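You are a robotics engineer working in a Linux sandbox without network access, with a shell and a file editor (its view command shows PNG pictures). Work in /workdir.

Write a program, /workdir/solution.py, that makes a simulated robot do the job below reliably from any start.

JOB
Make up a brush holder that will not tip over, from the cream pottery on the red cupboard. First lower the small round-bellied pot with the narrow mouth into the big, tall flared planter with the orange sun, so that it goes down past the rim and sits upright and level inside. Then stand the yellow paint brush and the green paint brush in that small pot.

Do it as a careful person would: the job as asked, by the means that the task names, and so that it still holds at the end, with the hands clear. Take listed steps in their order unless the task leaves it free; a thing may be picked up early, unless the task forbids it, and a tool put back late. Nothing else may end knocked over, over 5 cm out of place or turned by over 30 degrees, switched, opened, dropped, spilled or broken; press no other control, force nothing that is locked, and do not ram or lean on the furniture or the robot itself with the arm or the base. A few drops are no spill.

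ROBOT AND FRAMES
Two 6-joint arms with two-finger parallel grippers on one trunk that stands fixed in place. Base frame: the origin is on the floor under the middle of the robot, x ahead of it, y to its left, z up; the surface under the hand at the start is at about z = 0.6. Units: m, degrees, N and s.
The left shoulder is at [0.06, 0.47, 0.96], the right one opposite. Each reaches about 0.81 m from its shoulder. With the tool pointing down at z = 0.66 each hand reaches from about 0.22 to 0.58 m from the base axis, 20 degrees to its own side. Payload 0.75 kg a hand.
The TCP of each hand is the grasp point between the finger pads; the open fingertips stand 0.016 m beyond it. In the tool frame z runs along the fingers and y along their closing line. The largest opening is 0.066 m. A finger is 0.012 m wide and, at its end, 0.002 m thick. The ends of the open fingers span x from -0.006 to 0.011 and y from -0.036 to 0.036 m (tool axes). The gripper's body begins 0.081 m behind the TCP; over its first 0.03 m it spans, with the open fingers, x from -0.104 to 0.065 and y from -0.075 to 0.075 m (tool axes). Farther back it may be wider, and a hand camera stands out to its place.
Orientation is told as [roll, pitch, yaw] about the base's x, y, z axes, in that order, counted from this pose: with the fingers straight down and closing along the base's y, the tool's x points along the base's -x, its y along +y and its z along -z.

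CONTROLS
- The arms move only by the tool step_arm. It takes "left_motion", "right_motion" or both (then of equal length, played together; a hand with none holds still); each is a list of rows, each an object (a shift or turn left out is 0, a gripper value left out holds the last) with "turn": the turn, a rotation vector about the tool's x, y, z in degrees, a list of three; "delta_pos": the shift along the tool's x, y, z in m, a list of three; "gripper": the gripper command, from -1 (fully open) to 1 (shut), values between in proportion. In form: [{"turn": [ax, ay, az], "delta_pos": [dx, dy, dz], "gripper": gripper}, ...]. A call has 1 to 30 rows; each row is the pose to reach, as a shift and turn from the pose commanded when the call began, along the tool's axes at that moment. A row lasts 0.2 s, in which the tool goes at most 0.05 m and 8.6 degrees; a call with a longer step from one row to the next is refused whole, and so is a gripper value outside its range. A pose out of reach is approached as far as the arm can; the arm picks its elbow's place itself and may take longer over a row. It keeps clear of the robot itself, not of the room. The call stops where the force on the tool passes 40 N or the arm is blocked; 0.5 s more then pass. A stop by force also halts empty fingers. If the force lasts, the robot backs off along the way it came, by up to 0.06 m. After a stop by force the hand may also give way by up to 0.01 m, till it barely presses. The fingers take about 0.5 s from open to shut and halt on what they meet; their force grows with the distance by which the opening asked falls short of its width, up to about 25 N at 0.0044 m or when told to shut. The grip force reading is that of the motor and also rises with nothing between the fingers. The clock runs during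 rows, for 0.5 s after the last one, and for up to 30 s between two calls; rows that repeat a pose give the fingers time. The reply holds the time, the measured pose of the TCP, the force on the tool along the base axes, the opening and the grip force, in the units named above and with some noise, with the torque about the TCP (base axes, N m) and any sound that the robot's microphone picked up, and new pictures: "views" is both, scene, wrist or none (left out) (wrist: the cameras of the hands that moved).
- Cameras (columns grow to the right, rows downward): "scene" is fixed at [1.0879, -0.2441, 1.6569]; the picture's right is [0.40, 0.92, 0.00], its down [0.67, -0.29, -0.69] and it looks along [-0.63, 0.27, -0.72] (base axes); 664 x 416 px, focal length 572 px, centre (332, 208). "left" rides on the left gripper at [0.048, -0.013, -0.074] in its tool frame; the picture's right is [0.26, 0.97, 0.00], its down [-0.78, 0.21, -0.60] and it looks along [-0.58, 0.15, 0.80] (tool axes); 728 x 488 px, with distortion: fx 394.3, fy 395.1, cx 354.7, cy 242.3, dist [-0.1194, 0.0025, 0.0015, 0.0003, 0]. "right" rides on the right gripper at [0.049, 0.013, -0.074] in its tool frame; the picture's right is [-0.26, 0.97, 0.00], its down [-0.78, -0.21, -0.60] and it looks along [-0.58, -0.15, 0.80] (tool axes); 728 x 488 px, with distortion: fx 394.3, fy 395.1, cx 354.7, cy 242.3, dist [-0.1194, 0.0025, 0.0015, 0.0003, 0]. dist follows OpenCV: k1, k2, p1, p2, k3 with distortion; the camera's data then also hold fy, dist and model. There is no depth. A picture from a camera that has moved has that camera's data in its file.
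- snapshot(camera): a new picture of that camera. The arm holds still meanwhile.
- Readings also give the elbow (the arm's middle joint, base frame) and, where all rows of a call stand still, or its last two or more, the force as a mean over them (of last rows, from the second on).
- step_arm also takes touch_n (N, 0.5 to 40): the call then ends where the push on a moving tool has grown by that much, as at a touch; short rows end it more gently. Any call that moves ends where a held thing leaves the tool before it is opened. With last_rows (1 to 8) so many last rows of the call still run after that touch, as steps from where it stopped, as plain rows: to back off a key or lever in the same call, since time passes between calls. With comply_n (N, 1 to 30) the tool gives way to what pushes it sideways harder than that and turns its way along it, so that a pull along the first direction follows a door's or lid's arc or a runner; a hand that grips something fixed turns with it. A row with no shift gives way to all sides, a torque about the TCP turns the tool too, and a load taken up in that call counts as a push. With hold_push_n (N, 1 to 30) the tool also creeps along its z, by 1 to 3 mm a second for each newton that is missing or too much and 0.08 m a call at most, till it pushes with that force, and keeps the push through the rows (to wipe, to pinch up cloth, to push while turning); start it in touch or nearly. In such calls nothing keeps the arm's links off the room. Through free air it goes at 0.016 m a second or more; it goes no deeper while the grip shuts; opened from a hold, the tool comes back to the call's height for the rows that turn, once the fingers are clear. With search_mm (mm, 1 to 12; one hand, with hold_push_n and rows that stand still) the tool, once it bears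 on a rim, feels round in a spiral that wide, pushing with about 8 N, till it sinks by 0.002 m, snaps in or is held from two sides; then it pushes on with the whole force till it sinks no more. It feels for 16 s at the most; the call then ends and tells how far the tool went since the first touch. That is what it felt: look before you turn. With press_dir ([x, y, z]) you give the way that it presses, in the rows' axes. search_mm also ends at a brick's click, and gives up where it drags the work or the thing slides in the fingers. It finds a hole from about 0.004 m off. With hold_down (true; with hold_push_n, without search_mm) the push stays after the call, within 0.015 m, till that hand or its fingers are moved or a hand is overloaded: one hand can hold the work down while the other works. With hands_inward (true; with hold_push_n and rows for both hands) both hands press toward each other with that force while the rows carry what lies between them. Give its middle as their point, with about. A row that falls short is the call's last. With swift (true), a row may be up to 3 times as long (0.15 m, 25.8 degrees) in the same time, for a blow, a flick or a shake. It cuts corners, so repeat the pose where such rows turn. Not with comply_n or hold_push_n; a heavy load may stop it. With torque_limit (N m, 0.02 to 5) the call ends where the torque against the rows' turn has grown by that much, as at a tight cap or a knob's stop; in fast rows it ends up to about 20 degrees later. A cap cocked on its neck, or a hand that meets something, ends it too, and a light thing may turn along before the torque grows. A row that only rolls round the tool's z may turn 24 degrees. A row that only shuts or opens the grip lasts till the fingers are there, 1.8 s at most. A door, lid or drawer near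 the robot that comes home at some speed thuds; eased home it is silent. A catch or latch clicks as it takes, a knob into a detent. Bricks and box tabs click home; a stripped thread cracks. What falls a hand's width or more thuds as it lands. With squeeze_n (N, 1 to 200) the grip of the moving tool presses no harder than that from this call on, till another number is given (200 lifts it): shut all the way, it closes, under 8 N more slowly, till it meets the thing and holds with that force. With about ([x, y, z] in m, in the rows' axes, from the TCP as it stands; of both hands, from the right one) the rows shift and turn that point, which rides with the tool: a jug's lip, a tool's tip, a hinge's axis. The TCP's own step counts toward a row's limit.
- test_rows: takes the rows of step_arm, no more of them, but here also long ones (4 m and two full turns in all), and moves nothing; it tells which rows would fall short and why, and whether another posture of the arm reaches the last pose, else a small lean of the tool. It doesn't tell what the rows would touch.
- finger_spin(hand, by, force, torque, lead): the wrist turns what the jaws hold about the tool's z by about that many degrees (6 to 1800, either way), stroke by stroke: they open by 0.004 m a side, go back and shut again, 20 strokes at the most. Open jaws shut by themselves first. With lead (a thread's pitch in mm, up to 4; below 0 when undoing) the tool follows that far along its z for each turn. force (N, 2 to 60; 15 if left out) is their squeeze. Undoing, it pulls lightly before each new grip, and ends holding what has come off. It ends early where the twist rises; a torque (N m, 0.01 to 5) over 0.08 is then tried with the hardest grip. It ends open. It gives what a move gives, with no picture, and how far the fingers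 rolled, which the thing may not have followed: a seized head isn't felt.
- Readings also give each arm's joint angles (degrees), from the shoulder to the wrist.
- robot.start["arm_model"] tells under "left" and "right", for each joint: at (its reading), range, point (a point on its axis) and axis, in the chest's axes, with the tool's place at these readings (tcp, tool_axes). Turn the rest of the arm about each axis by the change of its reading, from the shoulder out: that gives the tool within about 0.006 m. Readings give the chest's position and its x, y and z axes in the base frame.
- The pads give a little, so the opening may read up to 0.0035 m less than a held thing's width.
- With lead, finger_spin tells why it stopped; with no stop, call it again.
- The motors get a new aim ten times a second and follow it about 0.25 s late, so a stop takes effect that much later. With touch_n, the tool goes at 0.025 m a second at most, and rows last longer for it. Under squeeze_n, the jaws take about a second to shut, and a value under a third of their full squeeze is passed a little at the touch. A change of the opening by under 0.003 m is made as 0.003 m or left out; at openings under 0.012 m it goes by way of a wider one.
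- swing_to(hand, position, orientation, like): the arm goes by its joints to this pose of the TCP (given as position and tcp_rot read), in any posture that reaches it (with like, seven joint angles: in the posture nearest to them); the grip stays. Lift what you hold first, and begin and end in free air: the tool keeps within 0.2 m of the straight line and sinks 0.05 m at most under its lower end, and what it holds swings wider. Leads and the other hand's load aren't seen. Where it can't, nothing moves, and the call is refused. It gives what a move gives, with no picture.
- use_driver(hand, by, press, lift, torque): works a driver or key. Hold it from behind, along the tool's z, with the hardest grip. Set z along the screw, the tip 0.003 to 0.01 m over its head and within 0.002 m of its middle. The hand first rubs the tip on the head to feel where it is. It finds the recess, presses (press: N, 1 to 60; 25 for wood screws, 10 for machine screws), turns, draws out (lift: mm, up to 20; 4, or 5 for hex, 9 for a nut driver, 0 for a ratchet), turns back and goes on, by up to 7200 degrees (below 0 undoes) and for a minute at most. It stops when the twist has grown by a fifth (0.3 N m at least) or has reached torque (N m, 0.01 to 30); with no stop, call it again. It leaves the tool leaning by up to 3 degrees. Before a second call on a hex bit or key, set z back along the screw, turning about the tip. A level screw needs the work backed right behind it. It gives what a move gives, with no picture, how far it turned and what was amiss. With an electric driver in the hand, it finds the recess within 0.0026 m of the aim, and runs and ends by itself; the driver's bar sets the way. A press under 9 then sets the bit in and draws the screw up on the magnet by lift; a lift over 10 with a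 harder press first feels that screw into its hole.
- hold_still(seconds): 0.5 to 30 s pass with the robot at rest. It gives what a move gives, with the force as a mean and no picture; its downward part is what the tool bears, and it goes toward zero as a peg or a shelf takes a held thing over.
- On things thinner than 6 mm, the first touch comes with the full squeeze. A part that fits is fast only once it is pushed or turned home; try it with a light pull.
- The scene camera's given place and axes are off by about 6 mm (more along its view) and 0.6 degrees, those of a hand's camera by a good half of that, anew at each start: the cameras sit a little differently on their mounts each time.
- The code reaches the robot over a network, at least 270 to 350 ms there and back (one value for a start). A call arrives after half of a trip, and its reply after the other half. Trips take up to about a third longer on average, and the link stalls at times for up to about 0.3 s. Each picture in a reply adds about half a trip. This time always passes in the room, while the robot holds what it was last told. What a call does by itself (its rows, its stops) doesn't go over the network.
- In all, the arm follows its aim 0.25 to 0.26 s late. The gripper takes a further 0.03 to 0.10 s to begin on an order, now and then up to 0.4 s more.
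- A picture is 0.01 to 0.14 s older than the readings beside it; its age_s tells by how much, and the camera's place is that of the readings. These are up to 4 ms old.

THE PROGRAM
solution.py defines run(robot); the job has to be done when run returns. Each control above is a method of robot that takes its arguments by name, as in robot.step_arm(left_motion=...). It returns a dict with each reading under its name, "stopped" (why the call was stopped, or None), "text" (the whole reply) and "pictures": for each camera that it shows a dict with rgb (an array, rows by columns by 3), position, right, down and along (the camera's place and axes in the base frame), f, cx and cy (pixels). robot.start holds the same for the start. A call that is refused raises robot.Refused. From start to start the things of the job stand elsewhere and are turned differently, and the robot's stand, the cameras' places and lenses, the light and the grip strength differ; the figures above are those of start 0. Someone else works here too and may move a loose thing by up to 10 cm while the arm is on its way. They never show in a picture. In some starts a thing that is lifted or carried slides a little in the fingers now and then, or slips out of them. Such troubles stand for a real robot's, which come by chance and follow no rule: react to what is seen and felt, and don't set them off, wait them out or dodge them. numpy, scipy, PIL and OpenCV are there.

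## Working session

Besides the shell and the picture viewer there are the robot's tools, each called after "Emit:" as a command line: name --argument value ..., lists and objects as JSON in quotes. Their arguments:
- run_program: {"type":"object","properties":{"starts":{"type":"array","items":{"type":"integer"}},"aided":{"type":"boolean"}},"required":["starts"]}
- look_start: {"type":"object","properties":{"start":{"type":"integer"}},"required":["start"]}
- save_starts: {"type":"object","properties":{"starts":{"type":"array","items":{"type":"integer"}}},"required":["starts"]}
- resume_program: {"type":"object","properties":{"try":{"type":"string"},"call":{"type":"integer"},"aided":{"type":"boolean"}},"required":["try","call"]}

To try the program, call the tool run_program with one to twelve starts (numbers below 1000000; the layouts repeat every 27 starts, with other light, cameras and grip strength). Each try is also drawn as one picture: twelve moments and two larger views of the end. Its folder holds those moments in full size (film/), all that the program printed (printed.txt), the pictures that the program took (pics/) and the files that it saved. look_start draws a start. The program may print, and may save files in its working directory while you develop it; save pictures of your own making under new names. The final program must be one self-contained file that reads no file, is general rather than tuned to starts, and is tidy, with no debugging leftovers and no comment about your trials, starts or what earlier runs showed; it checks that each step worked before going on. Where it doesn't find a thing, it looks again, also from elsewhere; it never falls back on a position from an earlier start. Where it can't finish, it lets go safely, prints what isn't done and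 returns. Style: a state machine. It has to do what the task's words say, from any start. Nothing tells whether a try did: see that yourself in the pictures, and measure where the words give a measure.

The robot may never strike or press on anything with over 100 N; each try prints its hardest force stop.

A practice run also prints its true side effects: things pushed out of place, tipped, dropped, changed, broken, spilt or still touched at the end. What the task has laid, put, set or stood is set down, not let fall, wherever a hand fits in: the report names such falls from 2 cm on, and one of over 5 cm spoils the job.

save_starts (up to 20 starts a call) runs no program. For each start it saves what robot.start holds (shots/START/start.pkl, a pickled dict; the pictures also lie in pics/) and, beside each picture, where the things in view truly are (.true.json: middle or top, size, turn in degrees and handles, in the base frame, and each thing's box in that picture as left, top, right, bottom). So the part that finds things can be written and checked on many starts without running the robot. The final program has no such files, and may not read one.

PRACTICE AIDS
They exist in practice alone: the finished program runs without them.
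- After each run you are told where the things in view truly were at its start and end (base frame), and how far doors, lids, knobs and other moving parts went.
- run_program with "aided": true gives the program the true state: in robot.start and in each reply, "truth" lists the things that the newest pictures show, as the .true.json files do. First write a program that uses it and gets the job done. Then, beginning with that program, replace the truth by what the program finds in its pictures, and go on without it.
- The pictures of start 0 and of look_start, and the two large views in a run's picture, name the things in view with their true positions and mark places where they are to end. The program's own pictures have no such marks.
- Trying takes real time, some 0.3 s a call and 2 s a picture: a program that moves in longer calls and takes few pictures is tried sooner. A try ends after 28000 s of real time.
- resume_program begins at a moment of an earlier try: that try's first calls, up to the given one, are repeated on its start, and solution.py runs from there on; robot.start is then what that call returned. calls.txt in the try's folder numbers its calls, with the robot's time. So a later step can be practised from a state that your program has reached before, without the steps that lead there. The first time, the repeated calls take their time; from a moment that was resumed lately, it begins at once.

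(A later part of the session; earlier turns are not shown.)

View /workdir/t.png

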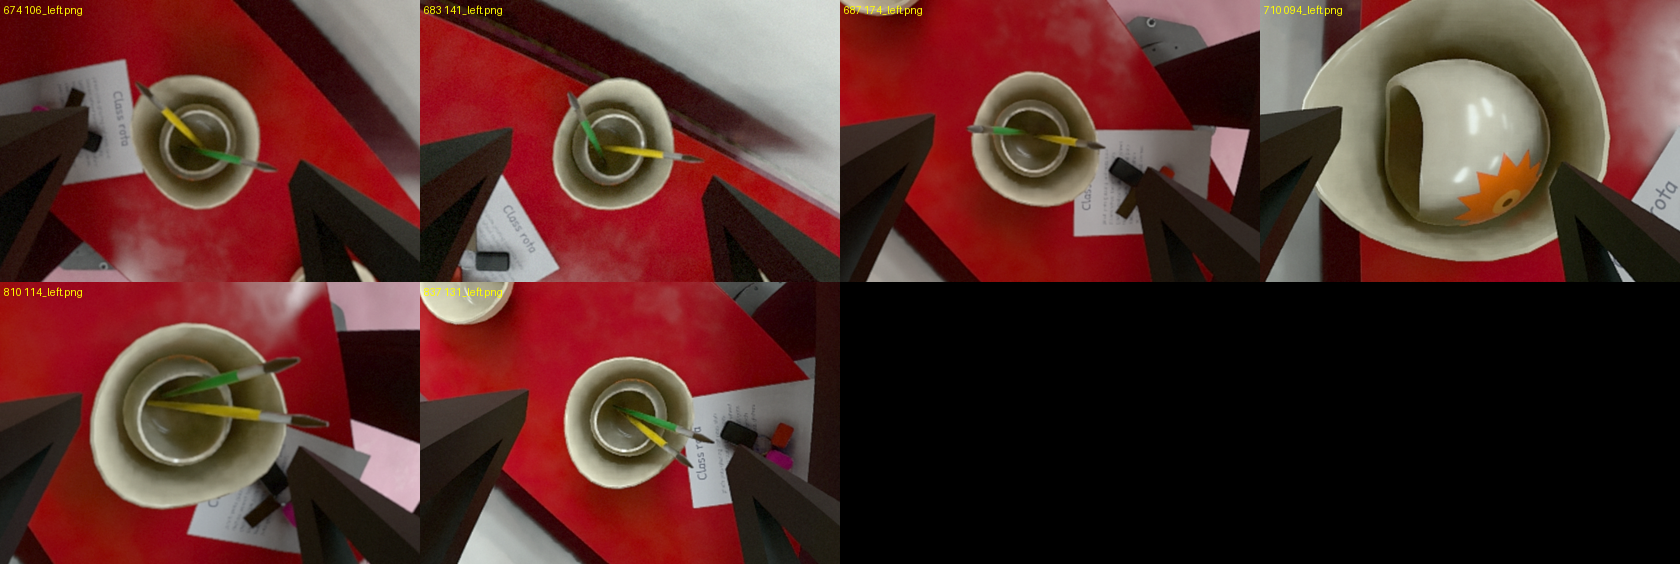

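```bash
cd /workdir && cat src/i_job.py
```

```text
# ---------------------------------------------------------------- the job as a state machine

MAX_SETBACKS, MAX_PLANS = 16, 28
HELD_WIDTH = (0.001, 0.011)        # openings at which the fingers hold a wall or a handle
LEVEL = 10 * DEG                   # a pot that stands on its base is seen to lean less than this
HARD_PLAN = 8                      # a plan that costs more is a reason to make room
TASKS = {"pot": "the small pot does not sit level in the planter",
         "yellow": "the yellow brush does not stand in the pot",
         "green": "the green brush does not stand in the pot"}


class Job:
    """Each state is a method that does one step, checks it and returns the next state."""

    def __init__(self, robot):
        self.robot, self.world = robot, World()
        for hand in HANDS:
            self.world.note_reading(hand, read_arm(hand, robot.start))
        self.arms = {hand: Arm(robot, self.world, hand) for hand in HANDS}
        self.pot, self.planter = self.world.things["pot"], self.world.things["planter"]
        self.order = [self.world.things[name] for name in TASKS]
        self.brushes = self.order[1:]
        self.eye = np.array(robot.start["pictures"]["scene"]["position"])
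        self.parked, self.moving = set(), HANDS[0]
        self.looks = dict.fromkeys(HANDS, 0)                    # pictures that tied each hand to the room
        self.plans = dict.fromkeys(self.order, 0)
        self.failed = {thing: [] for thing in self.world.things.values()}
        self.misfits = {thing: [] for thing in self.order}
        self.slid = np.zeros(3)                                 # how far the planter has been slid
        self.setbacks = self.seatings = self.carries = 0
        self.plan = self.goal = self.wanted = self.last_state = None

    def run(self):
        state = self.survey
        while state:
            try:
                self.last_state, state = state, state()
            except (Setback, ArithmeticError, LookupError, ValueError) as setback:
                print("Setback:", setback)
                self.setbacks += 1
                state = self.recover if self.setbacks < MAX_SETBACKS else self.give_up

    # what is known

    def is_done(self, thing):
        if thing.inside is not goal_vessel(self.world, thing):
            return False
        pose, limit = self.world.where(thing), LEVEL * (1.5 if self.world.contents(thing) else 1)   # brushes hide it
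        return thing is not self.pot or tilt(pose) < limit and pose.p[2] < TOP + FLOOR + 0.006

    def to_do(self):
        """The things still to be dealt with. A pot that will not get more level is left as it is."""
        settled = self.pot.inside and (self.seatings > 2 or len(self.world.contents(self.planter)) > 1)
        left = [t for t in self.order if not self.is_done(t) and not (t is self.pot and settled)]
        if self.pot in left and self.plans[self.pot] >= MAX_PLANS:
            return []
        return [t for t in left if self.plans[t] < MAX_PLANS]

    def missing(self):
        return self.world.back is None or not all(t.known for t in (self.planter, self.pot, self.wanted))

    def held(self):
        return next((t for t in self.order if t.hand), None)

    def grips_something(self, hand):
        return HELD_WIDTH[0] < self.arms[hand].width < HELD_WIDTH[1]

    def grip_pose(self):
        thing = self.plan.thing
        return resting(thing, self.world.where(thing)) @ spun(self.plan.spin) @ self.plan.grip

    def goal_origin(self):
        """What `self.goal` is counted from: a goal in a vessel moves with the estimate of that vessel."""
        if self.plan.relay is not None:
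            return np.zeros(3)
        vessel = goal_vessel(self.world, self.plan.thing)
        if not vessel.known:
            raise Setback(f"{vessel} is no longer where it was")
        return self.world.where(vessel).p

    def goal_tool(self, share=0.0):
        """The tool pose that has the held thing at its goal, or this share of the way up from it."""
        thing, goal = self.plan.thing, self.goal.shifted(self.goal_origin())
        rise = goal_rise(self.world, thing, goal) if self.plan.relay is None else 0.03 * UP
        return goal.shifted(share * rise) @ self.world.local(thing).inv()

    def aims_amiss(self, planned, share):
        """Whether the last look has moved the tool pose for this share of the way up far from the planned one."""
        now = self.goal_tool(share)
        return length(now.p - planned.p) > 0.02 or length(rotvec(now.R @ planned.R.T)) > 6 * DEG

    # looking and going places

    def take_in(self, pictures):
        """Feeds pictures to the estimate and returns their views, that of the scene first."""
        views = [View(name, pictures[name], self.world.readings) for name in ("scene",) + HANDS if name in pictures]
        if self.held() in self.brushes and self.world.where(self.held()).p[2] > TOP + self.pot.height:
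            follow_swivel(self.world, views, self.held())
        for view in views:
            observe(self.world, view)
            if view.camera != "scene" and view.matches() > 60:
                self.looks[view.camera] += 1
        return views

    def look(self, hand, scene=True):
        if self.held():
            self.world.allow_slide(self.held())
        pictures = self.arms[hand].rest(views="both" if scene else "wrist")["pictures"]
        if self.held() and not self.grips_something(self.held().hand):
            raise Setback(f"{self.held()} is no longer in the hand")
        return self.take_in({name: p for name, p in pictures.items() if name in ("scene", hand)})

    def park(self, hand):
        if hand in self.parked:
            return
        self.moving = hand
        for q in choose_park(self.world, hand, self.eye):
            if self.arms[hand].travel(q):
                return self.parked.add(hand)
        raise Setback(f"no place to park the {hand} arm")

    def look_clear(self):
        """Takes a picture of the scene with both arms parked, and corrects what they had hidden before."""
        for hand in HANDS:
            self.park(hand)
        view = self.take_in(self.robot.snapshot(camera="scene")["pictures"])[0]
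        find_back(self.world, view)
        mistaken = mistaken_vessels(self.world, view) if self.world.back else []
        for vessel in mistaken:
            self.world.forget(vessel)
        if mistaken:
            observe(self.world, view)

    def travel(self, hand, q, width=None):
        """Gets the other arm out of the way and goes to a true joint vector; tells whether there was a path."""
        self.park(other_hand(hand))
        self.parked.discard(hand)
        self.moving, thing = hand, self.held()
        return self.arms[hand].travel(q, width, thing and (thing, self.world.local(thing)))

    def face(self, hand, targets, steep=False, avoid=()):
        """Points a hand's camera at the targets; tells whether that could be done."""
        self.park(other_hand(hand))
        q = choose_view(self.world, hand, targets, steep, avoid)
        return q is not None and self.travel(hand, q, FULL_OPEN)

    def look_round(self, centre, size):
        """Yields the views so far as the cameras look down on a place from up to three sides."""
        targets, scene, views = centre + size * heading(np.arange(4) * np.pi / 2), [], []
        first = min(HANDS, key=lambda hand: length(SHOULDER[hand] - centre) - 0.2 * (hand == self.moving))
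        for hand in [first, first, other_hand(first), other_hand(first), first]:
            if len(views) < 3 and self.face(hand, targets, True, [view.fitted.p for view in views]):
                *scene, view = self.look(hand)
                views.append(view)
                yield scene + views

    def look_into(self, vessel):
        """Finds anew what is in a vessel, and looks whether a missing brush has come to rest at it."""
        world, witnesses = self.world, {}
        brushes = [t for t in self.brushes if not t.known or t in world.contents(vessel)]
        for views in self.look_round(world.where(vessel).p + 0.12 * UP, 0.07):
            fits, count = views[-1].matched.get("pot", (0, 0))
            if self.pot.inside is vessel and fits < 0.55 * count:
                world.forget(self.pot)
                observe(world, views[-1])
            if not vessel.known:
                return
            witnesses = {t: locate_brush(world, views, t, vessel) for t in brushes if t.inside or not t.known}
            settled = vessel is not self.planter or self.is_done(self.pot)
            if len(views) > 2 and settled and all(count > 1 for count in witnesses.values()):
                break
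        for brush, count in witnesses.items():
            if not count:
                world.forget(brush)

    def back_off(self, hand):
        """Leaves whatever the hand is close to, by the straight way that has most room."""
        arm, space = self.arms[hand], Space(self.world, hand)
        ways = unit([UP, UP - arm.tool.axis, -arm.tool.axis])
        q = inverse(hand, arm.tool.shifted(ways[:, None] * np.linspace(0.01, 0.06, 6)[:, None]))
        room = np.minimum(space.clearance(np.nan_to_num(q), arm.width), 0.03).mean(1)
        room[space.slack(q)[:, -1].min(1) < -2 * DEG] = -1
        if room.max() > -1 and space.clearance(self.world.joints(hand), arm.width) < 0.04:
            arm.line(arm.tool.shifted(0.06 * ways[room.argmax()]))

    def press_down(self, hand, target):
        """Sinks onto a tool pose in which the fingertips or the load meet what is under them."""
        arm = self.arms[hand]
        arm.line(target.shifted(0.01 * UP), 0.012)
        arm.trim(target.shifted(0.01 * UP), 0.003)
        arm.line(target.shifted(-0.003 * UP), 0.006, free=False)

    # states

    def survey(self):
        self.take_in(self.robot.start["pictures"])
        for hand in HANDS:
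            self.arms[hand].resync()
        self.look_clear()
        return self.decide

    def decide(self):
        if self.world.upset and self.pot.inside:
            return self.inspect
        to_do = self.to_do()
        if not to_do:
            return self.finish
        thing = self.wanted = self.pot if self.pot in to_do else min(to_do, key=lambda t: self.plans[t] // 7)
        self.plans[thing] += 1
        if self.missing():
            return self.search
        if thing is self.pot and self.world.upset:
            return self.examine
        self.plan = choose_plan(self.world, thing, self.failed[thing], self.misfits[thing])
        seen_enough = self.looks[self.plan.hand] > 1 if self.plan else self.last_state == self.look_again
        if not seen_enough:
            return self.look_again
        if self.plan is None or self.plan.cost > HARD_PLAN:
            others = [t for t in to_do if t is not thing and t.known]
            self.plan = choose_slide(self.world, [thing] + others, self.slid) or self.plan
        if self.plan is None:
            print(f"No way is seen to get {thing} to its place")
            self.plans[thing] += 6
            return self.decide
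        return self.approach

    def look_again(self):
        """Looks at the wanted thing with the hand that is to take it; with no plan, at the whole top first."""
        targets = self.world.where(self.wanted).apply(self.wanted.spheres()[0][::5])
        hand = self.plan.hand if self.plan else nearest_hands(targets.mean(0))[0]
        if self.plan is None:
            self.look_clear()
        self.looks[hand] += 1
        if self.face(hand, targets):
            self.look(hand)
        return self.decide

    def search(self):
        """Looks for what is missing: with the arms out of the way, into the planter, then all along the top."""
        self.world.upset |= not self.pot.known
        self.look_clear()
        for hand in HANDS:
            if self.missing():
                self.look(hand, scene=False)
        stops = []
        if self.planter.known:
            stops.append(self.world.where(self.planter).apply(self.planter.rings[-1, ::8]))
        if self.world.back is not None:
            normal, offset = self.world.back
            middle = (offset - TOP_DEPTH / 2) * normal + TOP * UP
            along = np.cross(UP, normal)
            patch = middle - 0.45 * normal[1] * along + 0.06 * heading(np.arange(3) * 2 * np.pi / 3)
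            stops += [patch + side * along + depth * normal for side in (0, 0.2, -0.2, 0.4, -0.4)
                      for depth in (0.09, -0.09)]
        for targets in stops:
            if not self.missing():
                return self.decide
            for hand in nearest_hands(targets.mean(0)):
                if self.face(hand, targets):
                    self.look(hand)
                    break
        for vessel in self.world.vessels():
            if self.missing() and self.wanted in self.brushes and vessel.known and vessel.on_top:
                self.look_into(vessel)
        if self.missing():
            print(f"What is needed for {self.wanted} was not found")
            self.plans[self.wanted] += MAX_PLANS // 2
        return self.decide

    def examine(self):
        """Looks at the pot from two places above it, to tell whether it still stands upright."""
        spot, views = self.world.middle(self.pot), []
        for views in self.look_round(spot, 0.05):
            if len(views) > 2:
                break
        score, pose = find_attitude(self.world, views[1:] or self.look(self.moving), spot)
        self.world.forget(self.pot)
        if score > 0.25:
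            self.world.upset = False
            self.world.put_on_top(self.pot, pose, 0.004)
            self.look(self.moving)
        return self.decide

    def approach(self):
        hand, thing = self.plan.hand, self.plan.thing
        planned, start = self.grip_pose(), self.world.where(thing).p
        if not self.travel(hand, inverse(hand, hover(thing, planned)), opening(thing)):
            self.failed[thing].append((hand, planned))
            return self.decide
        self.world.loosen(thing, [0.002, 0.002, 0])
        view = self.look(hand)[-1]
        if thing.on_top and thing.known and self.world.evidence(view, thing)[0] < 0.1:
            self.world.forget(thing)
        if not thing.known or length(self.grip_pose().p - planned.p) > 0.015:
            return self.decide
        if not np.isfinite(Space(self.world, hand).cost(top_stages(thing, self.grip_pose()[None]), -0.002)[0]):
            return self.decide
        if thing is self.planter:
            self.plan = self.plan._replace(relay=self.plan.relay.shifted(self.world.where(thing).p - start))
        self.arms[hand].trim(hover(thing, self.grip_pose()), 0.005)
        return self.push if self.plan.push else self.grasp

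    def push(self):
        """Tips the fallen pot back onto its base by the top of its rim."""
        arm, target = self.arms[self.plan.hand], self.grip_pose()
        way, upright = righting_stroke(self.world.where(self.pot))
        self.misfits[self.pot].append(self.plan)
        arm.line(target, 0.012, POT_LOOSE)
        arm.trim(target)
        self.world.upset = True
        for point in way[1:]:
            arm.line(Pose(point, target.R), 0.005, free=False)
        self.world.put_on_top(self.pot, upright, 0.01)
        arm.line(hover(self.pot, arm.tool))
        return self.decide

    def grasp(self):
        hand, thing = self.plan.hand, self.plan.thing
        arm, target = self.arms[hand], self.grip_pose()
        self.failed[thing].append((hand, target))
        dip = lies_flat(thing) * abs(target.R[2, 1]) * (arm.width - 0.008) / 2    # the lower fingertip lands first
        if lies_flat(thing):
            target = target.shifted(0.0045 * target.R[2, 1] * target.R[:, 1] * [1, 1, 0])   # and is to touch it first
            self.press_down(hand, target.shifted(dip * UP))
        else:
            arm.line(target, 0.012)
            arm.trim(target)
        self.look(hand, scene=False)
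        if not thing.known or length(self.grip_pose().p - arm.tool.p) > 0.014:
            raise Setback(f"{thing} is not between the fingers")
        if dip > 0.001:
            arm.scoop(target.shifted(-0.003 * UP))
        else:
            arm.shut()
        if not self.grips_something(hand):
            raise Setback(f"the fingers missed {thing}")
        if thing is self.planter:
            return self.slide
        miss = (arm.tool.inv() @ self.grip_pose()).p * [1, 0, 1]
        held = (spun(self.plan.spin if is_pottery(thing) else 0) @ self.plan.grip).inv().shifted(miss)
        turn = np.array([7, 1, 4] if is_pottery(thing) else [1, 4, 1]) * DEG
        self.world.put(thing, held, [0.001] * 3, turn, hand, pivot=np.zeros(3))
        self.carries = 0
        return self.lift

    def slide(self):
        """Draws the planter along the top, with the gripped side eased up so that it trails and cannot trip."""
        arm, start = self.arms[self.plan.hand], self.world.where(self.planter).p
        tool, shift = arm.tool, (self.plan.relay.p - start) * [1, 1, 0]
        ease = 0.003 * UP if (tool.p - start) @ shift > 0 else 0
        self.slid += shift
        arm.line(tool.shifted(shift + ease), 0.004, free=False)
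        arm.line(tool.shifted(shift), 0.004, free=False)
        moved = (arm.tool.p - tool.p) * [1, 1, 0]
        self.slid += moved - shift
        arm.rest(POT_OPEN, rows=2)
        self.world.put_on_top(self.planter, self.world.where(self.planter).shifted(moved), 0.004)
        for thing in self.world.contents(self.planter):
            self.world.put_inside(thing, self.world.where(thing).shifted(moved), thing.inside)
        arm.line(hover(self.planter, arm.tool))
        self.failed[self.planter].pop()
        return self.inspect

    def lift(self):
        thing, hand = self.held(), self.held().hand
        arm, pose = self.arms[hand], self.world.where(thing)
        low, rise = min(pose.p, pose.p + thing.height * pose.axis, key=lambda end: end[2]), 0.75 * way_up(arm.tool)
        for vessel in self.world.vessels():
            if vessel.on_top and length((low - self.world.where(vessel).p)[:2]) < vessel.radius:
                rise = max(TOP + vessel.height + 0.022 - low[2], 0.01) * UP
        if self.world.beyond_lost(low) < 0.02:
            rise = (TOP + Brush.LENGTH + 0.03 - low[2]) * UP
        arm.line(arm.tool.shifted(rise), 0.012)
        if not is_pottery(thing):
            arm.firm_up()
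        colour, bare, _ = self.world.evidence(self.look(hand)[-1], thing)
        if bare > 0.3 and bare > colour:
            raise Setback(f"{thing} is not seen in the hand")
        return self.carry

    def choose_goal(self):
        """Picks the end pose that suits the grip as it now is; failing that, a place on the top."""
        thing, hand = self.held(), self.held().hand
        space, grip = Space(self.world, hand), self.world.local(thing).inv()[None]

        def best(poses, costs):
            costs = costs + 0.5 * length((inverse(hand, poses @ grip) - self.world.joints(hand)) * REACH)
            order = cheapest(np.nan_to_num(costs.ravel(), nan=np.inf, posinf=np.inf), 1)
            return poses[np.unravel_index(order[0], costs.shape)] if len(order) else None

        def best_on_top(spots, costs):
            costs = top_costs(space, thing, spots, grip)[:, 0] + costs[:, None]
            return best(spots[:, None] @ spun(spins(thing)[0]), costs)

        goal, relay = None, self.plan.relay
        if self.carries <= 3 and relay is None and goal_vessel(self.world, thing).known:
            poses, costs = goal_poses(self.world, thing)
            goal = best(poses, costs + goal_costs(space, thing, poses, grip)[0])
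        elif self.carries <= 3 and relay is not None and room_on_top(self.world, thing, relay[None])[0] > 0:
            goal = best_on_top(relay[None], np.zeros(1))
        if goal is None:
            spots, costs = free_spots(self.world, thing)
            goal = best_on_top(spots, costs + 0.5 * self.world.random.random(len(costs)))
            if goal is None:
                raise Setback(f"no place is seen for {thing}")
            if relay is None:
                self.misfits[thing].append(self.plan)
            self.plan = self.plan._replace(relay=resting(thing, goal))
        self.goal = goal.shifted(-self.goal_origin())

    def carry(self):
        thing, hand = self.held(), self.held().hand
        self.carries += 1
        if self.carries > 7:
            raise Setback(f"{thing} cannot be brought anywhere")
        self.choose_goal()
        planned = self.goal_tool(1)
        if not self.travel(hand, inverse(hand, planned)):
            return self.carry
        self.look(hand)
        if self.aims_amiss(planned, 1):
            return self.carry
        self.arms[hand].trim(self.goal_tool(1), 0.005)
        return self.lower

    def lower(self):
        thing, hand = self.held(), self.held().hand
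        arm = self.arms[hand]
        if self.plan.relay is None:
            halfway = self.goal_tool(0.5 if is_pottery(thing) else 0.7)
            arm.line(halfway)
            arm.trim(halfway)
            self.look(hand)
            if not is_pottery(thing) and self.aims_amiss(halfway, 0.7):
                return self.lift
        bears_on_it = is_pottery(thing) or self.plan.relay is not None
        if bears_on_it:
            self.press_down(hand, self.goal_tool())
        else:
            arm.line(self.goal_tool(), 0.01, free=False)
        for _ in range(2):
            self.look(hand, scene=not bears_on_it)
            off = self.world.where(thing).p - self.goal.p - self.goal_origin()
            if off[2] < (0.004 if bears_on_it else 0.008) and length(off[:2]) < 0.015:
                return self.release
            if off[2] > 0.015 or length(off[:2]) >= 0.015:
                break
            arm.line(self.goal_tool().shifted(-0.004 * UP), 0.005, free=False)
        if off[2] < 0.008 and length(off[:2]) < 0.015:
            return self.release
        raise Setback(f"{thing} does not go down to its place")

    def release(self):
        thing, hand = self.held(), self.held().hand
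        arm, pose = self.arms[hand], self.world.where(thing)
        if self.plan.relay is not None:
            self.world.put_on_top(thing, pose, 0.004)
            arm.rest(POT_OPEN if is_pottery(thing) else POT_LOOSE, rows=2)
            arm.line(hover(thing, arm.tool))
            self.failed[thing].pop()
            self.look(hand)
            return self.decide
        if is_pottery(thing):
            upright = Pose(pose.p * [1, 1, 0] + (TOP + FLOOR) * UP, rot(np.cross(pose.axis, UP)) @ pose.R)
            self.world.put_inside(thing, upright, self.planter)
            self.seatings += 1
            arm.rest(POT_LOOSE, rows=2)
            arm.line(backed(arm.tool, 0.03))
            arm.line(arm.tool.shifted(0.04 * UP))
        else:
            self.world.put_inside(thing, pose, self.pot)
            self.world.loosen(self.pot, [0.002, 0.002, 0])
            arm.rest(BRUSH_OPEN, rows=2)
            arm.line(backed(arm.tool, 0.06))
        return self.inspect

    def inspect(self):
        """Checks what the planter now holds."""
        self.world.upset &= not self.pot.inside
        if self.planter.known:
            self.look_into(self.planter)
        return self.decide

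    def recover(self):
        """Goes on with what is still in the hand; else lets go, backs off and looks afresh."""
        hand, thing = self.moving, self.held()
        arm = self.arms[hand]
        if thing and self.grips_something(hand) and self.carries <= 7:
            self.carries += 1
            return self.lift
        self.world.upset = True
        if thing:
            self.let_go()
        elif arm.width < POT_LOOSE:
            arm.rest(POT_LOOSE, rows=2)
        with suppress(Setback):
            self.back_off(hand)
        self.look(hand)
        return self.decide

    def let_go(self):
        """Lowers what is held straight down until it bears on something, and opens the hand."""
        thing = self.held()
        arm = self.arms[thing.hand]
        lowest = self.world.where(thing).apply(thing.spheres()[0])[:, 2].min() - 0.01
        self.world.forget(thing)
        if self.grips_something(arm.hand):
            with suppress(Setback):
                arm.line(arm.tool.shifted((TOP - lowest) * UP), 0.008, free=False, touch_n=10)
        arm.rest(POT_OPEN, rows=2)

    def finish(self):
        self.look_clear()
        return self.decide if self.to_do() else self.report

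    def give_up(self):
        with suppress(Setback, ArithmeticError, LookupError, ValueError):
            if self.held():
                self.let_go()
            self.arms[self.moving].rest(max(self.arms[self.moving].width, POT_LOOSE))
            self.back_off(self.moving)
            for hand in HANDS:
                self.park(hand)
        return self.report

    def report(self):
        undone = [TASKS[thing.name] for thing in self.order if not self.is_done(thing)]
        if undone:
            print("Not done:", "; ".join(undone))
        else:
            print("Done: the pot sits in the planter and both brushes stand in it")


def run(robot):
    Job(robot).run()
```

```bash
cd /workdir && cat src/g_plan.py
```

```text
# ---------------------------------------------------------------- choice of hand, grip and place

POT_OPEN, POT_LOOSE, BRUSH_OPEN = 0.034, 0.018, 0.032
POT_LEAN = 19 * DEG                # how the pot's wall leans in at the rim
TIP_CORNERS = np.array([[0.0076, 0, 0.0175], [-0.0021, 0, 0.0168]])
RELAY_COST = 2.5
SLIDES = (0.022, 0.036)            # how far the planter may be slid to make room

# `relay` is where the thing is to rest on the top if it cannot go straight to its goal.
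Plan = namedtuple("Plan", "hand thing grip spin relay cost push", defaults=[False])


def spun(angle):
    return Pose(np.zeros(3), axis_rot(2, angle))


def backed(poses, distance):
    return poses.shifted(-distance * poses.axis)


def is_pottery(thing):
    return isinstance(thing, Vessel)


def lies_flat(thing):
    return not is_pottery(thing) and thing.inside is None


def lies_tipped(thing):
    return is_pottery(thing) and thing.on_top and is_tipped(thing.pose)


def opening(thing):
    if is_pottery(thing):
        return POT_LOOSE if thing.inside else POT_OPEN
    return BRUSH_OPEN


def grips(thing):
    """Tool poses in the thing's frame with their costs, and whether each will do for the last step."""
    if is_pottery(thing):
        widest = 49 if lies_tipped(thing) else 28
        pitch, side = grid(np.arange(-widest, widest + 1, 7) * DEG, [0, np.pi])
        lean = POT_LEAN if thing.name == "pot" else -10 * DEG
        R = axis_rot(1, np.pi - lean) @ axis_rot(2, side + np.pi / 2) @ axis_rot(1, pitch)
        depth = 0.003 - 0.007 * ramp(np.abs(pitch), 28 * DEG, 49 * DEG)      # a slanted finger would ride on the rim
        p = np.c_[thing.radii[-1] - WALL / 2 + depth * np.sin(lean), 0 * depth, thing.height - depth]
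        return Pose(p, R), (pitch / (25 * DEG)) ** 2, np.abs(pitch) < 30 * DEG
    station, pitch, flip = grid([0.03, 0.055, 0.08, 0.105, 0.122, 0.14], np.arange(-35, 36, 10) * DEG, [0, np.pi])
    R = axis_rot(1, np.pi / 2 + pitch) @ axis_rot(2, flip + np.pi)
    depth = (TIP_CORNERS @ np.swapaxes(R, 1, 2))[..., 0]
    overlap = 2 * Brush.RADIUS if thing.inside else Brush.RADIUS
    along = (depth.max(1) - overlap - 0.003 * R[:, 0, 0]) / R[:, 0, 2]
    held = np.stack([np.full_like(along, 0.003), 0 * along, along], -1)
    poses = Pose(station[:, None] * UP - (R @ held[..., None])[..., 0], R)
    costs = ((station - 0.118) / 0.07) ** 2 + (pitch / (38 * DEG)) ** 4 + 0.2 * (flip > 0)
    return poses, costs, (station > 0.1) & (flip == 0)


def spins(thing, step=10):
    """Turns about the thing's own axis that leave it as it is, and what they cost."""
    if is_pottery(thing):
        angles = np.arange(0, 360, step) * DEG
        return angles, 0 * angles
    if thing.inside and step <= 10:
        angles = np.arange(-105, 106, 15) * DEG
        return angles, (angles / (70 * DEG)) ** 2
    angles = np.array([0, -10, 10, -19, 19, -27, 27, -30, 30, -34, 34] if step <= 10 else [0, -12, 12]) * DEG
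    return angles, (angles / (16 * DEG)) ** 2 + (angles / (28 * DEG)) ** 10


def resting(thing, pose):
    """The pose of a thing at rest, with a brush's spin set to zero."""
    return pose if is_pottery(thing) else pointing(pose.p, pose.axis)


def hover(thing, tools):
    """Where the open hand waits above a grip."""
    return tools.shifted(way_up(tools)) if lies_flat(thing) else backed(tools, 0.055)


def way_up(tools):
    """The shift that takes the hand off the top: straight up or, close to the beam, out from under it."""
    return 0.055 * UP + ramp(tools.p[..., :1], BEAM_FRONT + 0.08, BEAM_FRONT + 0.04) * [0.04, 0, -0.027]


def top_stages(thing, tools):
    touch = (thing, "top")
    return [(tools, opening(thing), None, touch), (hover(thing, tools), opening(thing), None, ()),
            (tools.shifted(0.55 * way_up(tools)), 0.008, None, touch)]


def goal_vessel(world, thing):
    return world.things["planter" if is_pottery(thing) else "pot"]


def goal_poses(world, thing):
    """Poses in which the thing may be let go at the end, and what they cost."""
    vessel = goal_vessel(world, thing)
    floor = world.where(vessel).p + FLOOR * UP
    if is_pottery(thing):          # a pot that has sagged in the fingers may touch down a little askew
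        lean, toward, spin = grid(np.array([0, 3, 6] if thing.hand else [0]) * DEG, np.arange(0, 360, 45) * DEG,
                                  spins(thing)[0])
        R, keep = rot(lean[:, None] * heading(toward)) @ axis_rot(2, spin), (lean > 0) | (toward == 0)
        middle = floor + (POT_MIDDLE + thing.radii[0] * np.sin(lean))[:, None] * UP
        return Pose(middle - POT_MIDDLE * R[..., 2], R)[keep], lean[keep] / (2 * DEG)
    toward, lean, aside, spin = grid(np.arange(0, 360, 15) * DEG, np.array([12, 22, 30]) * DEG, [0, -0.012, 0.012],
                                     np.arange(-120, 121, 30) * DEG)
    ahead = np.sqrt((vessel.mouth - 0.011) ** 2 - aside ** 2) - (vessel.height - FLOOR) * np.tan(lean)
    foot = ahead[:, None] * heading(toward) + aside[:, None] * heading(toward + np.pi / 2) + 0.004 * UP
    poses = Pose(floor + foot, axis_rot(2, toward) @ axis_rot(1, lean) @ axis_rot(2, spin + np.pi))
    costs = 0.3 * ((lean - 19 * DEG) / (12 * DEG)) ** 2 + 0.15 * (aside != 0)
    if any(isinstance(t, Brush) and t.inside for t in world.things.values()):
        return poses, costs
    keep = aside == 0              # the first brush had better lean away from where the hands come from
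    return poses[keep], (costs + 1.5 * ramp(np.abs(spin), 90 * DEG, 20 * DEG))[keep]


def goal_rise(world, thing, poses):
    """The shift from goal poses to where the thing waits over the vessel's middle, clear of the planter."""
    return (world.where(goal_vessel(world, thing)).p - poses.p) * [1, 1, 0] + 0.125 * UP


def goal_costs(space, thing, poses, grip):
    """Cost of each goal pose with each grip, as grips by poses. Plans keep a margin that a held thing may use up."""
    spare = 0.003 * (thing.hand is not None)
    tools, rise = poses[None] @ grip[:, None], goal_rise(space.world, thing, poses)
    if is_pottery(thing):
        return space.cost([(tools, POT_LOOSE, None, ()), (tools.shifted(rise), 0.006, None, ()),
                           (backed(tools, 0.03), POT_LOOSE, None, ())], least=-0.001 - spare)
    costs = space.cost([(tools, BRUSH_OPEN, None, ()), (tools.shifted(rise), 0.008, None, ()),
                        (tools.shifted(0.2 * rise), 0.008, None, ()), (tools.shifted(0.45 * rise), 0.008, None, ()),
                        (backed(tools, 0.06), BRUSH_OPEN, None, ())], least=0.002 - spare)
    shaft = np.concatenate([poses.shifted(k * rise).apply(thing.spheres()[0]) for k in np.arange(0, 0.9, 0.06)], 1)
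    for other, into in space.things:
        if not is_pottery(other):
            costs += 2 * ramp(other.gap(shaft @ into.R.T + into.p).min(1) - Brush.RADIUS, 0.008, -0.004)
    return costs


def footprint(thing, poses):
    if is_pottery(thing):
        return poses.apply(np.vstack([thing.rings[5, ::4], [0, 0, 0]]))
    return poses.apply(np.array([(0, y, s) for s in np.arange(0, 0.181, 0.02) for y in (-0.012, 0.012)]))


def room_on_top(world, thing, poses):
    """How far the thing, standing in each of these poses, is from the top's edges and the other things."""
    points = footprint(thing, poses)
    room = world.inset(points).min(1)
    for other in world.things.values():
        if other.known and other.on_top and other is not thing:
            if is_pottery(other):
                gap = length((points - world.middle(other))[..., :2]) - other.radius
            else:
                gap = other.gap(world.where(other).inv().apply(points * [1, 1, 0] + TOP * UP))
            room = np.minimum(room, gap.min(1))
    return room


def free_spots(world, thing):
    """Poses on the bare top in which the thing can be set down for another grip, and what they cost."""
    spots, here = top_points(0.025).reshape(-1, 3), world.middle(thing)
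    spots = spots[(world.inset(spots) > 0.03) & (length((spots - here)[:, :2]) < 0.45)]
    if is_pottery(thing):
        poses, margin = Pose(spots, np.eye(3)), 0.012
    else:
        i, angle = grid(np.arange(len(spots)), np.arange(0, 360, 30) * DEG)
        poses, margin = lying(spots[i], angle), 0.008
    points, room = footprint(thing, poses), room_on_top(world, thing, poses)
    covered_by_it = (length((points - here)[..., :2]) < 0.06) & thing.on_top
    keep = (room > margin) & (world.is_bare(points) | covered_by_it).all(1)
    return poses[keep], ramp(room[keep], margin + 0.025, margin)


def top_costs(space, thing, poses, grip, step=10):
    """Cost of each grip with each spin for a thing that rests in these poses, as poses by grips by spins."""
    angles, costs = spins(thing, step)
    tools = poses[:, None, None] @ spun(angles)[None, None] @ grip[None, :, None]
    return space.cost(top_stages(thing, tools), -0.001 if thing.inside else 0.002) + costs


def pick_costs(world, thing, hand, avoid=()):
    """Cost of taking the thing where it is, as grips by spins. `avoid` lists (hand, tool pose) that failed."""
    grip, grip_costs, _ = grips(thing)
    here = resting(thing, world.where(thing))
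    costs = top_costs(Space(world, hand, other_arm=False), thing, here[None], grip)[0] + grip_costs[:, None]
    tools = here @ spun(spins(thing)[0])[None] @ grip[:, None]
    for tried in (pose for tried_hand, pose in avoid if tried_hand == hand):
        costs += 2 * ramp(length(tools.p - tried.p) / 0.04 + length(tools.R - tried.R).sum(-1) / 1.5, 1, 0)
    return costs


def finish_costs(world, thing, hand):
    """Cost of bringing the thing to its goal with each grip."""
    grip, _, final = grips(thing)
    goals, extra = goal_poses(world, thing)
    costs = np.full(len(final), np.inf)
    costs[final] = (goal_costs(Space(world, hand, thing, other_arm=False), thing, goals, grip[final]) + extra).min(1)
    return costs


def choose_plan(world, thing, avoid=(), misfits=()):
    """The cheapest way to get a thing to its goal, if need be by setting it down on the way.

    `misfits` lists the pushes that were made and the plans whose grip turned out not to suit the goal.
    """
    (grip, grip_costs, _), angles = grips(thing), spins(thing)[0]
    picks = {hand: pick_costs(world, thing, hand, avoid) for hand in HANDS}
    finish = {hand: finish_costs(world, thing, hand) for hand in HANDS}
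    for plan in misfits:
        finish[plan.hand] += 2 * (length(grip.R - plan.grip.R).sum(-1) < 0.01)
    plans = []
    for hand in HANDS:
        total = picks[hand] + finish[hand][:, None]
        g, s = np.unravel_index(total.argmin(), total.shape)
        plans.append(Plan(hand, thing, grip[g], angles[s], None, total[g, s]))
    if min(plan.cost for plan in plans) > RELAY_COST + 1:
        spots, spot_costs = free_spots(world, thing)
        spaces = {hand: Space(world, hand, without=thing, other_arm=False) for hand in HANDS}
        onward = np.full(len(spot_costs), np.inf)
        for hand in HANDS:
            good = cheapest(finish[hand] + grip_costs, 6)
            costs = top_costs(spaces[hand], thing, spots, grip[good], 20).min(2) + (finish[hand] + grip_costs)[good]
            onward = np.minimum(onward, costs.min(1, initial=np.inf))
        near = cheapest(onward + spot_costs, 400)
        for hand in HANDS:
            good = cheapest(picks[hand].min(1), 24)
            total = top_costs(spaces[hand], thing, spots[near], grip[good], 20).min(2) + picks[hand].min(1)[good] \
                + (onward + spot_costs)[near, None] + RELAY_COST
            if total.size:
                i, g = np.unravel_index(total.argmin(), total.shape)
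                plans.append(Plan(hand, thing, grip[good[g]], angles[picks[hand][good[g]].argmin()],
                                  spots[near[i]], total[i, g]))
    if lies_tipped(thing):
        plans.append(choose_push(world, 3 * sum(plan.push for plan in misfits)))
    return best_plan(plans)


def hardship(world, things):
    """How hard it is to pick up the things and to bring the first to its goal, with the best hand for each."""
    costs = [min(pick_costs(world, thing, hand).min() for hand in HANDS) for thing in things]
    costs.append(min((finish_costs(world, things[0], hand) + grips(things[0])[1]).min() for hand in HANDS))
    return np.minimum(costs, 15).sum()


def choose_slide(world, things, moved):
    """A plan that slides the planter a little, if that makes it much easier to deal with the things."""
    planter = world.things["planter"]
    (grip, grip_costs, _), angles, here = grips(planter), spins(planter)[0], world.where(planter)
    ways, distances = grid(np.arange(0, 360, 30) * DEG, SLIDES)
    shifts = distances[:, None] * heading(ways)
    spots = here.shifted(shifts)
    leading = spots.p[:, None] + planter.radii[0] * heading(ways[:, None] + np.linspace(-1, 1, 9))
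    extra = 40 * distances + 3 * (1 - world.is_bare(leading).mean(1))
    extra[(room_on_top(world, planter, spots) < 0) | (length(shifts + moved) > SLIDES[-1] + 0.002)] = np.inf
    offsets = angles - ways[:, None]
    extra = (extra[:, None] + 8 * np.sin(offsets) ** 2 + (np.cos(offsets) < 0))[:, None] + grip_costs[:, None]
    load = [planter] + world.contents(planter)
    best = Plan(None, planter, None, None, None, hardship(world, things) - 1)
    starts = {hand: top_costs(Space(world, hand, other_arm=False), planter, here[None], grip)[0] for hand in HANDS}
    for i in np.flatnonzero(np.isfinite(extra).any((1, 2))):
        poses = [t.pose for t in load]
        for thing in load:
            thing.pose = thing.pose.shifted(shifts[i])
        after = hardship(world, things)
        for hand in HANDS:
            there = top_costs(Space(world, hand, other_arm=False), planter, spots[i][None], grip)[0]
            costs = after + extra[i] + (starts[hand] + there) / 2
            g, s = np.unravel_index(costs.argmin(), costs.shape)
            if costs[g, s] < best.cost:
                best = Plan(hand, planter, grip[g], angles[s], spots[i], costs[g, s])
        for thing, pose in zip(load, poses):
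            thing.pose = pose
    return best if best.hand else None


def righting_stroke(pose):
    """For a pot on its side: the way of a push on the top of its rim, and where the pot then stands.

    The fingers rise faster than the rim, so that their friction lifts it instead of holding it down.
    """
    ahead = heading(bearing(pose.axis))
    pivot = pose.apply(np.array([[0.03, 0, 0]]))[0] * [1, 1, 0] + TOP * UP
    angles = np.array([tilt(pose), 52 * DEG, 26 * DEG]) - 39 * DEG
    rim = 0.103 * np.c_[np.sin(angles), np.cos(angles)]
    way = pivot + (rim + [[0.026, -0.009], [0.008, 0.003], [0.006, 0.004]]) @ [ahead, UP]
    return way, Pose(pivot - 0.03 * ahead, np.eye(3))


def choose_push(world, handicap):
    """A plan that tips the fallen pot back onto its base with the fingertips, or None."""
    pot, pose = world.things["pot"], world.where(world.things["pot"])
    way, upright = righting_stroke(pose)
    room = room_on_top(world, pot, upright[None])[0]
    if world.inset(upright.p) < 0.035 or room < -0.028:
        return None
    pitch, roll, flip = grid(np.arange(-27, 37, 9) * DEG, np.arange(-24, 25, 8) * DEG, [0, np.pi])
    R = axis_rot(2, bearing(pose.axis)) @ axis_rot(1, np.pi + pitch) @ axis_rot(0, roll) @ axis_rot(2, flip)
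    tools, plans = Pose(way[0], R), []
    extra = ((pitch - 9 * DEG) / (24 * DEG)) ** 2 + (roll / (16 * DEG)) ** 2 + handicap
    extra += 10 * ramp(room, -0.008, -0.028) + 6 * (1 - world.is_bare(footprint(pot, upright)).mean())
    for hand in HANDS:
        costs = extra + Space(world, hand, other_arm=False).cost(top_stages(pot, tools))
        costs += Space(world, hand, pot, other_arm=False).cost([(Pose(p, R), POT_OPEN, None, ()) for p in way])
        plans += [Plan(hand, pot, pose.inv() @ tools[i], 0, upright, costs[i], True) for i in cheapest(costs, 1)]
    return best_plan(plans)


def best_plan(plans):
    return min((plan for plan in plans if plan and np.isfinite(plan.cost)), key=lambda plan: plan.cost, default=None)


def cheapest(costs, count):
    order = np.argsort(costs)[:count]
    return order[np.isfinite(costs[order])]


def choose_view(world, hand, targets, steep=False, avoid=()):
    """A posture from which the hand's camera sees the target points, not from the places in `avoid`, or None."""
    random, count = world.random, 4000
    space, centre = Space(world, hand), targets.mean(0)
    size = length(targets - centre).max()
    slant = np.sqrt(random.uniform(0, 1, count)) * (30 if steep else 50) * DEG
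    R = axis_rot(2, random.uniform(-np.pi, np.pi, count)) @ axis_rot(1, np.pi - slant) \
        @ axis_rot(2, random.uniform(-np.pi, np.pi, count))
    distance = random.uniform(0.16, 0.34, count) + size
    cameras = Pose(centre - distance[:, None] * R[..., 2], R @ axis_rot(0, -10 * DEG))
    q = inverse(hand, cameras @ world.mounts[hand].inv())
    keep = np.flatnonzero(space.slack(q).min(1) > 4 * DEG)[:500]
    keep = keep[space.clearance(q[keep], FULL_OPEN) > 0.04]
    costs = slant[keep] / 0.5 + distance[keep] / 0.25 + length((q[keep] - world.joints(hand)) * REACH) / 0.35
    for eye in avoid:
        costs += 3 * ramp(length(cameras.p[keep] - eye), 0.12, 0.03)
    best = [(cost + 4 * world.hidden(targets, cameras.p[i]).mean(), i)
            for cost, i in sorted(zip(costs, keep))[:40]]
    return q[min(best)[1]] if best else None


def choose_park(world, hand, eye):
    """A posture over the beam that leaves the top to the other arm and to the scene camera at `eye`."""
    side, space = 1 if hand == "left" else -1, Space(world, hand)
    waist, shoulder, elbow = grid(np.arange(-90, 91, 15) * DEG, np.array([-60, -45, -30]) * DEG,
                                  np.array([25, 40, 55]) * DEG)
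    q = np.stack([waist, shoulder, elbow, 0 * waist, np.minimum(80 * DEG - shoulder - elbow, 100 * DEG), 0 * waist], -1)
    points, radii = arm_spheres(hand, q, FULL_OPEN)
    costs = length((q - world.joints(hand)) * REACH) - 4 * np.minimum((side * points[..., 1]).min(1), 0.3)
    for thing in world.things.values():
        if thing.known:
            ray = unit(world.where(thing).p - eye)
            miss = length(np.cross(points - eye, ray)) - radii
            costs += (0.3 if thing.name in ("bowl", "cup") else 1) * ramp(miss.min(1), 0.06, 0)
    costs[space.clearance(q, FULL_OPEN) < 0.04] = np.inf
    return [q[i] for i in cheapest(costs, 4)]
```

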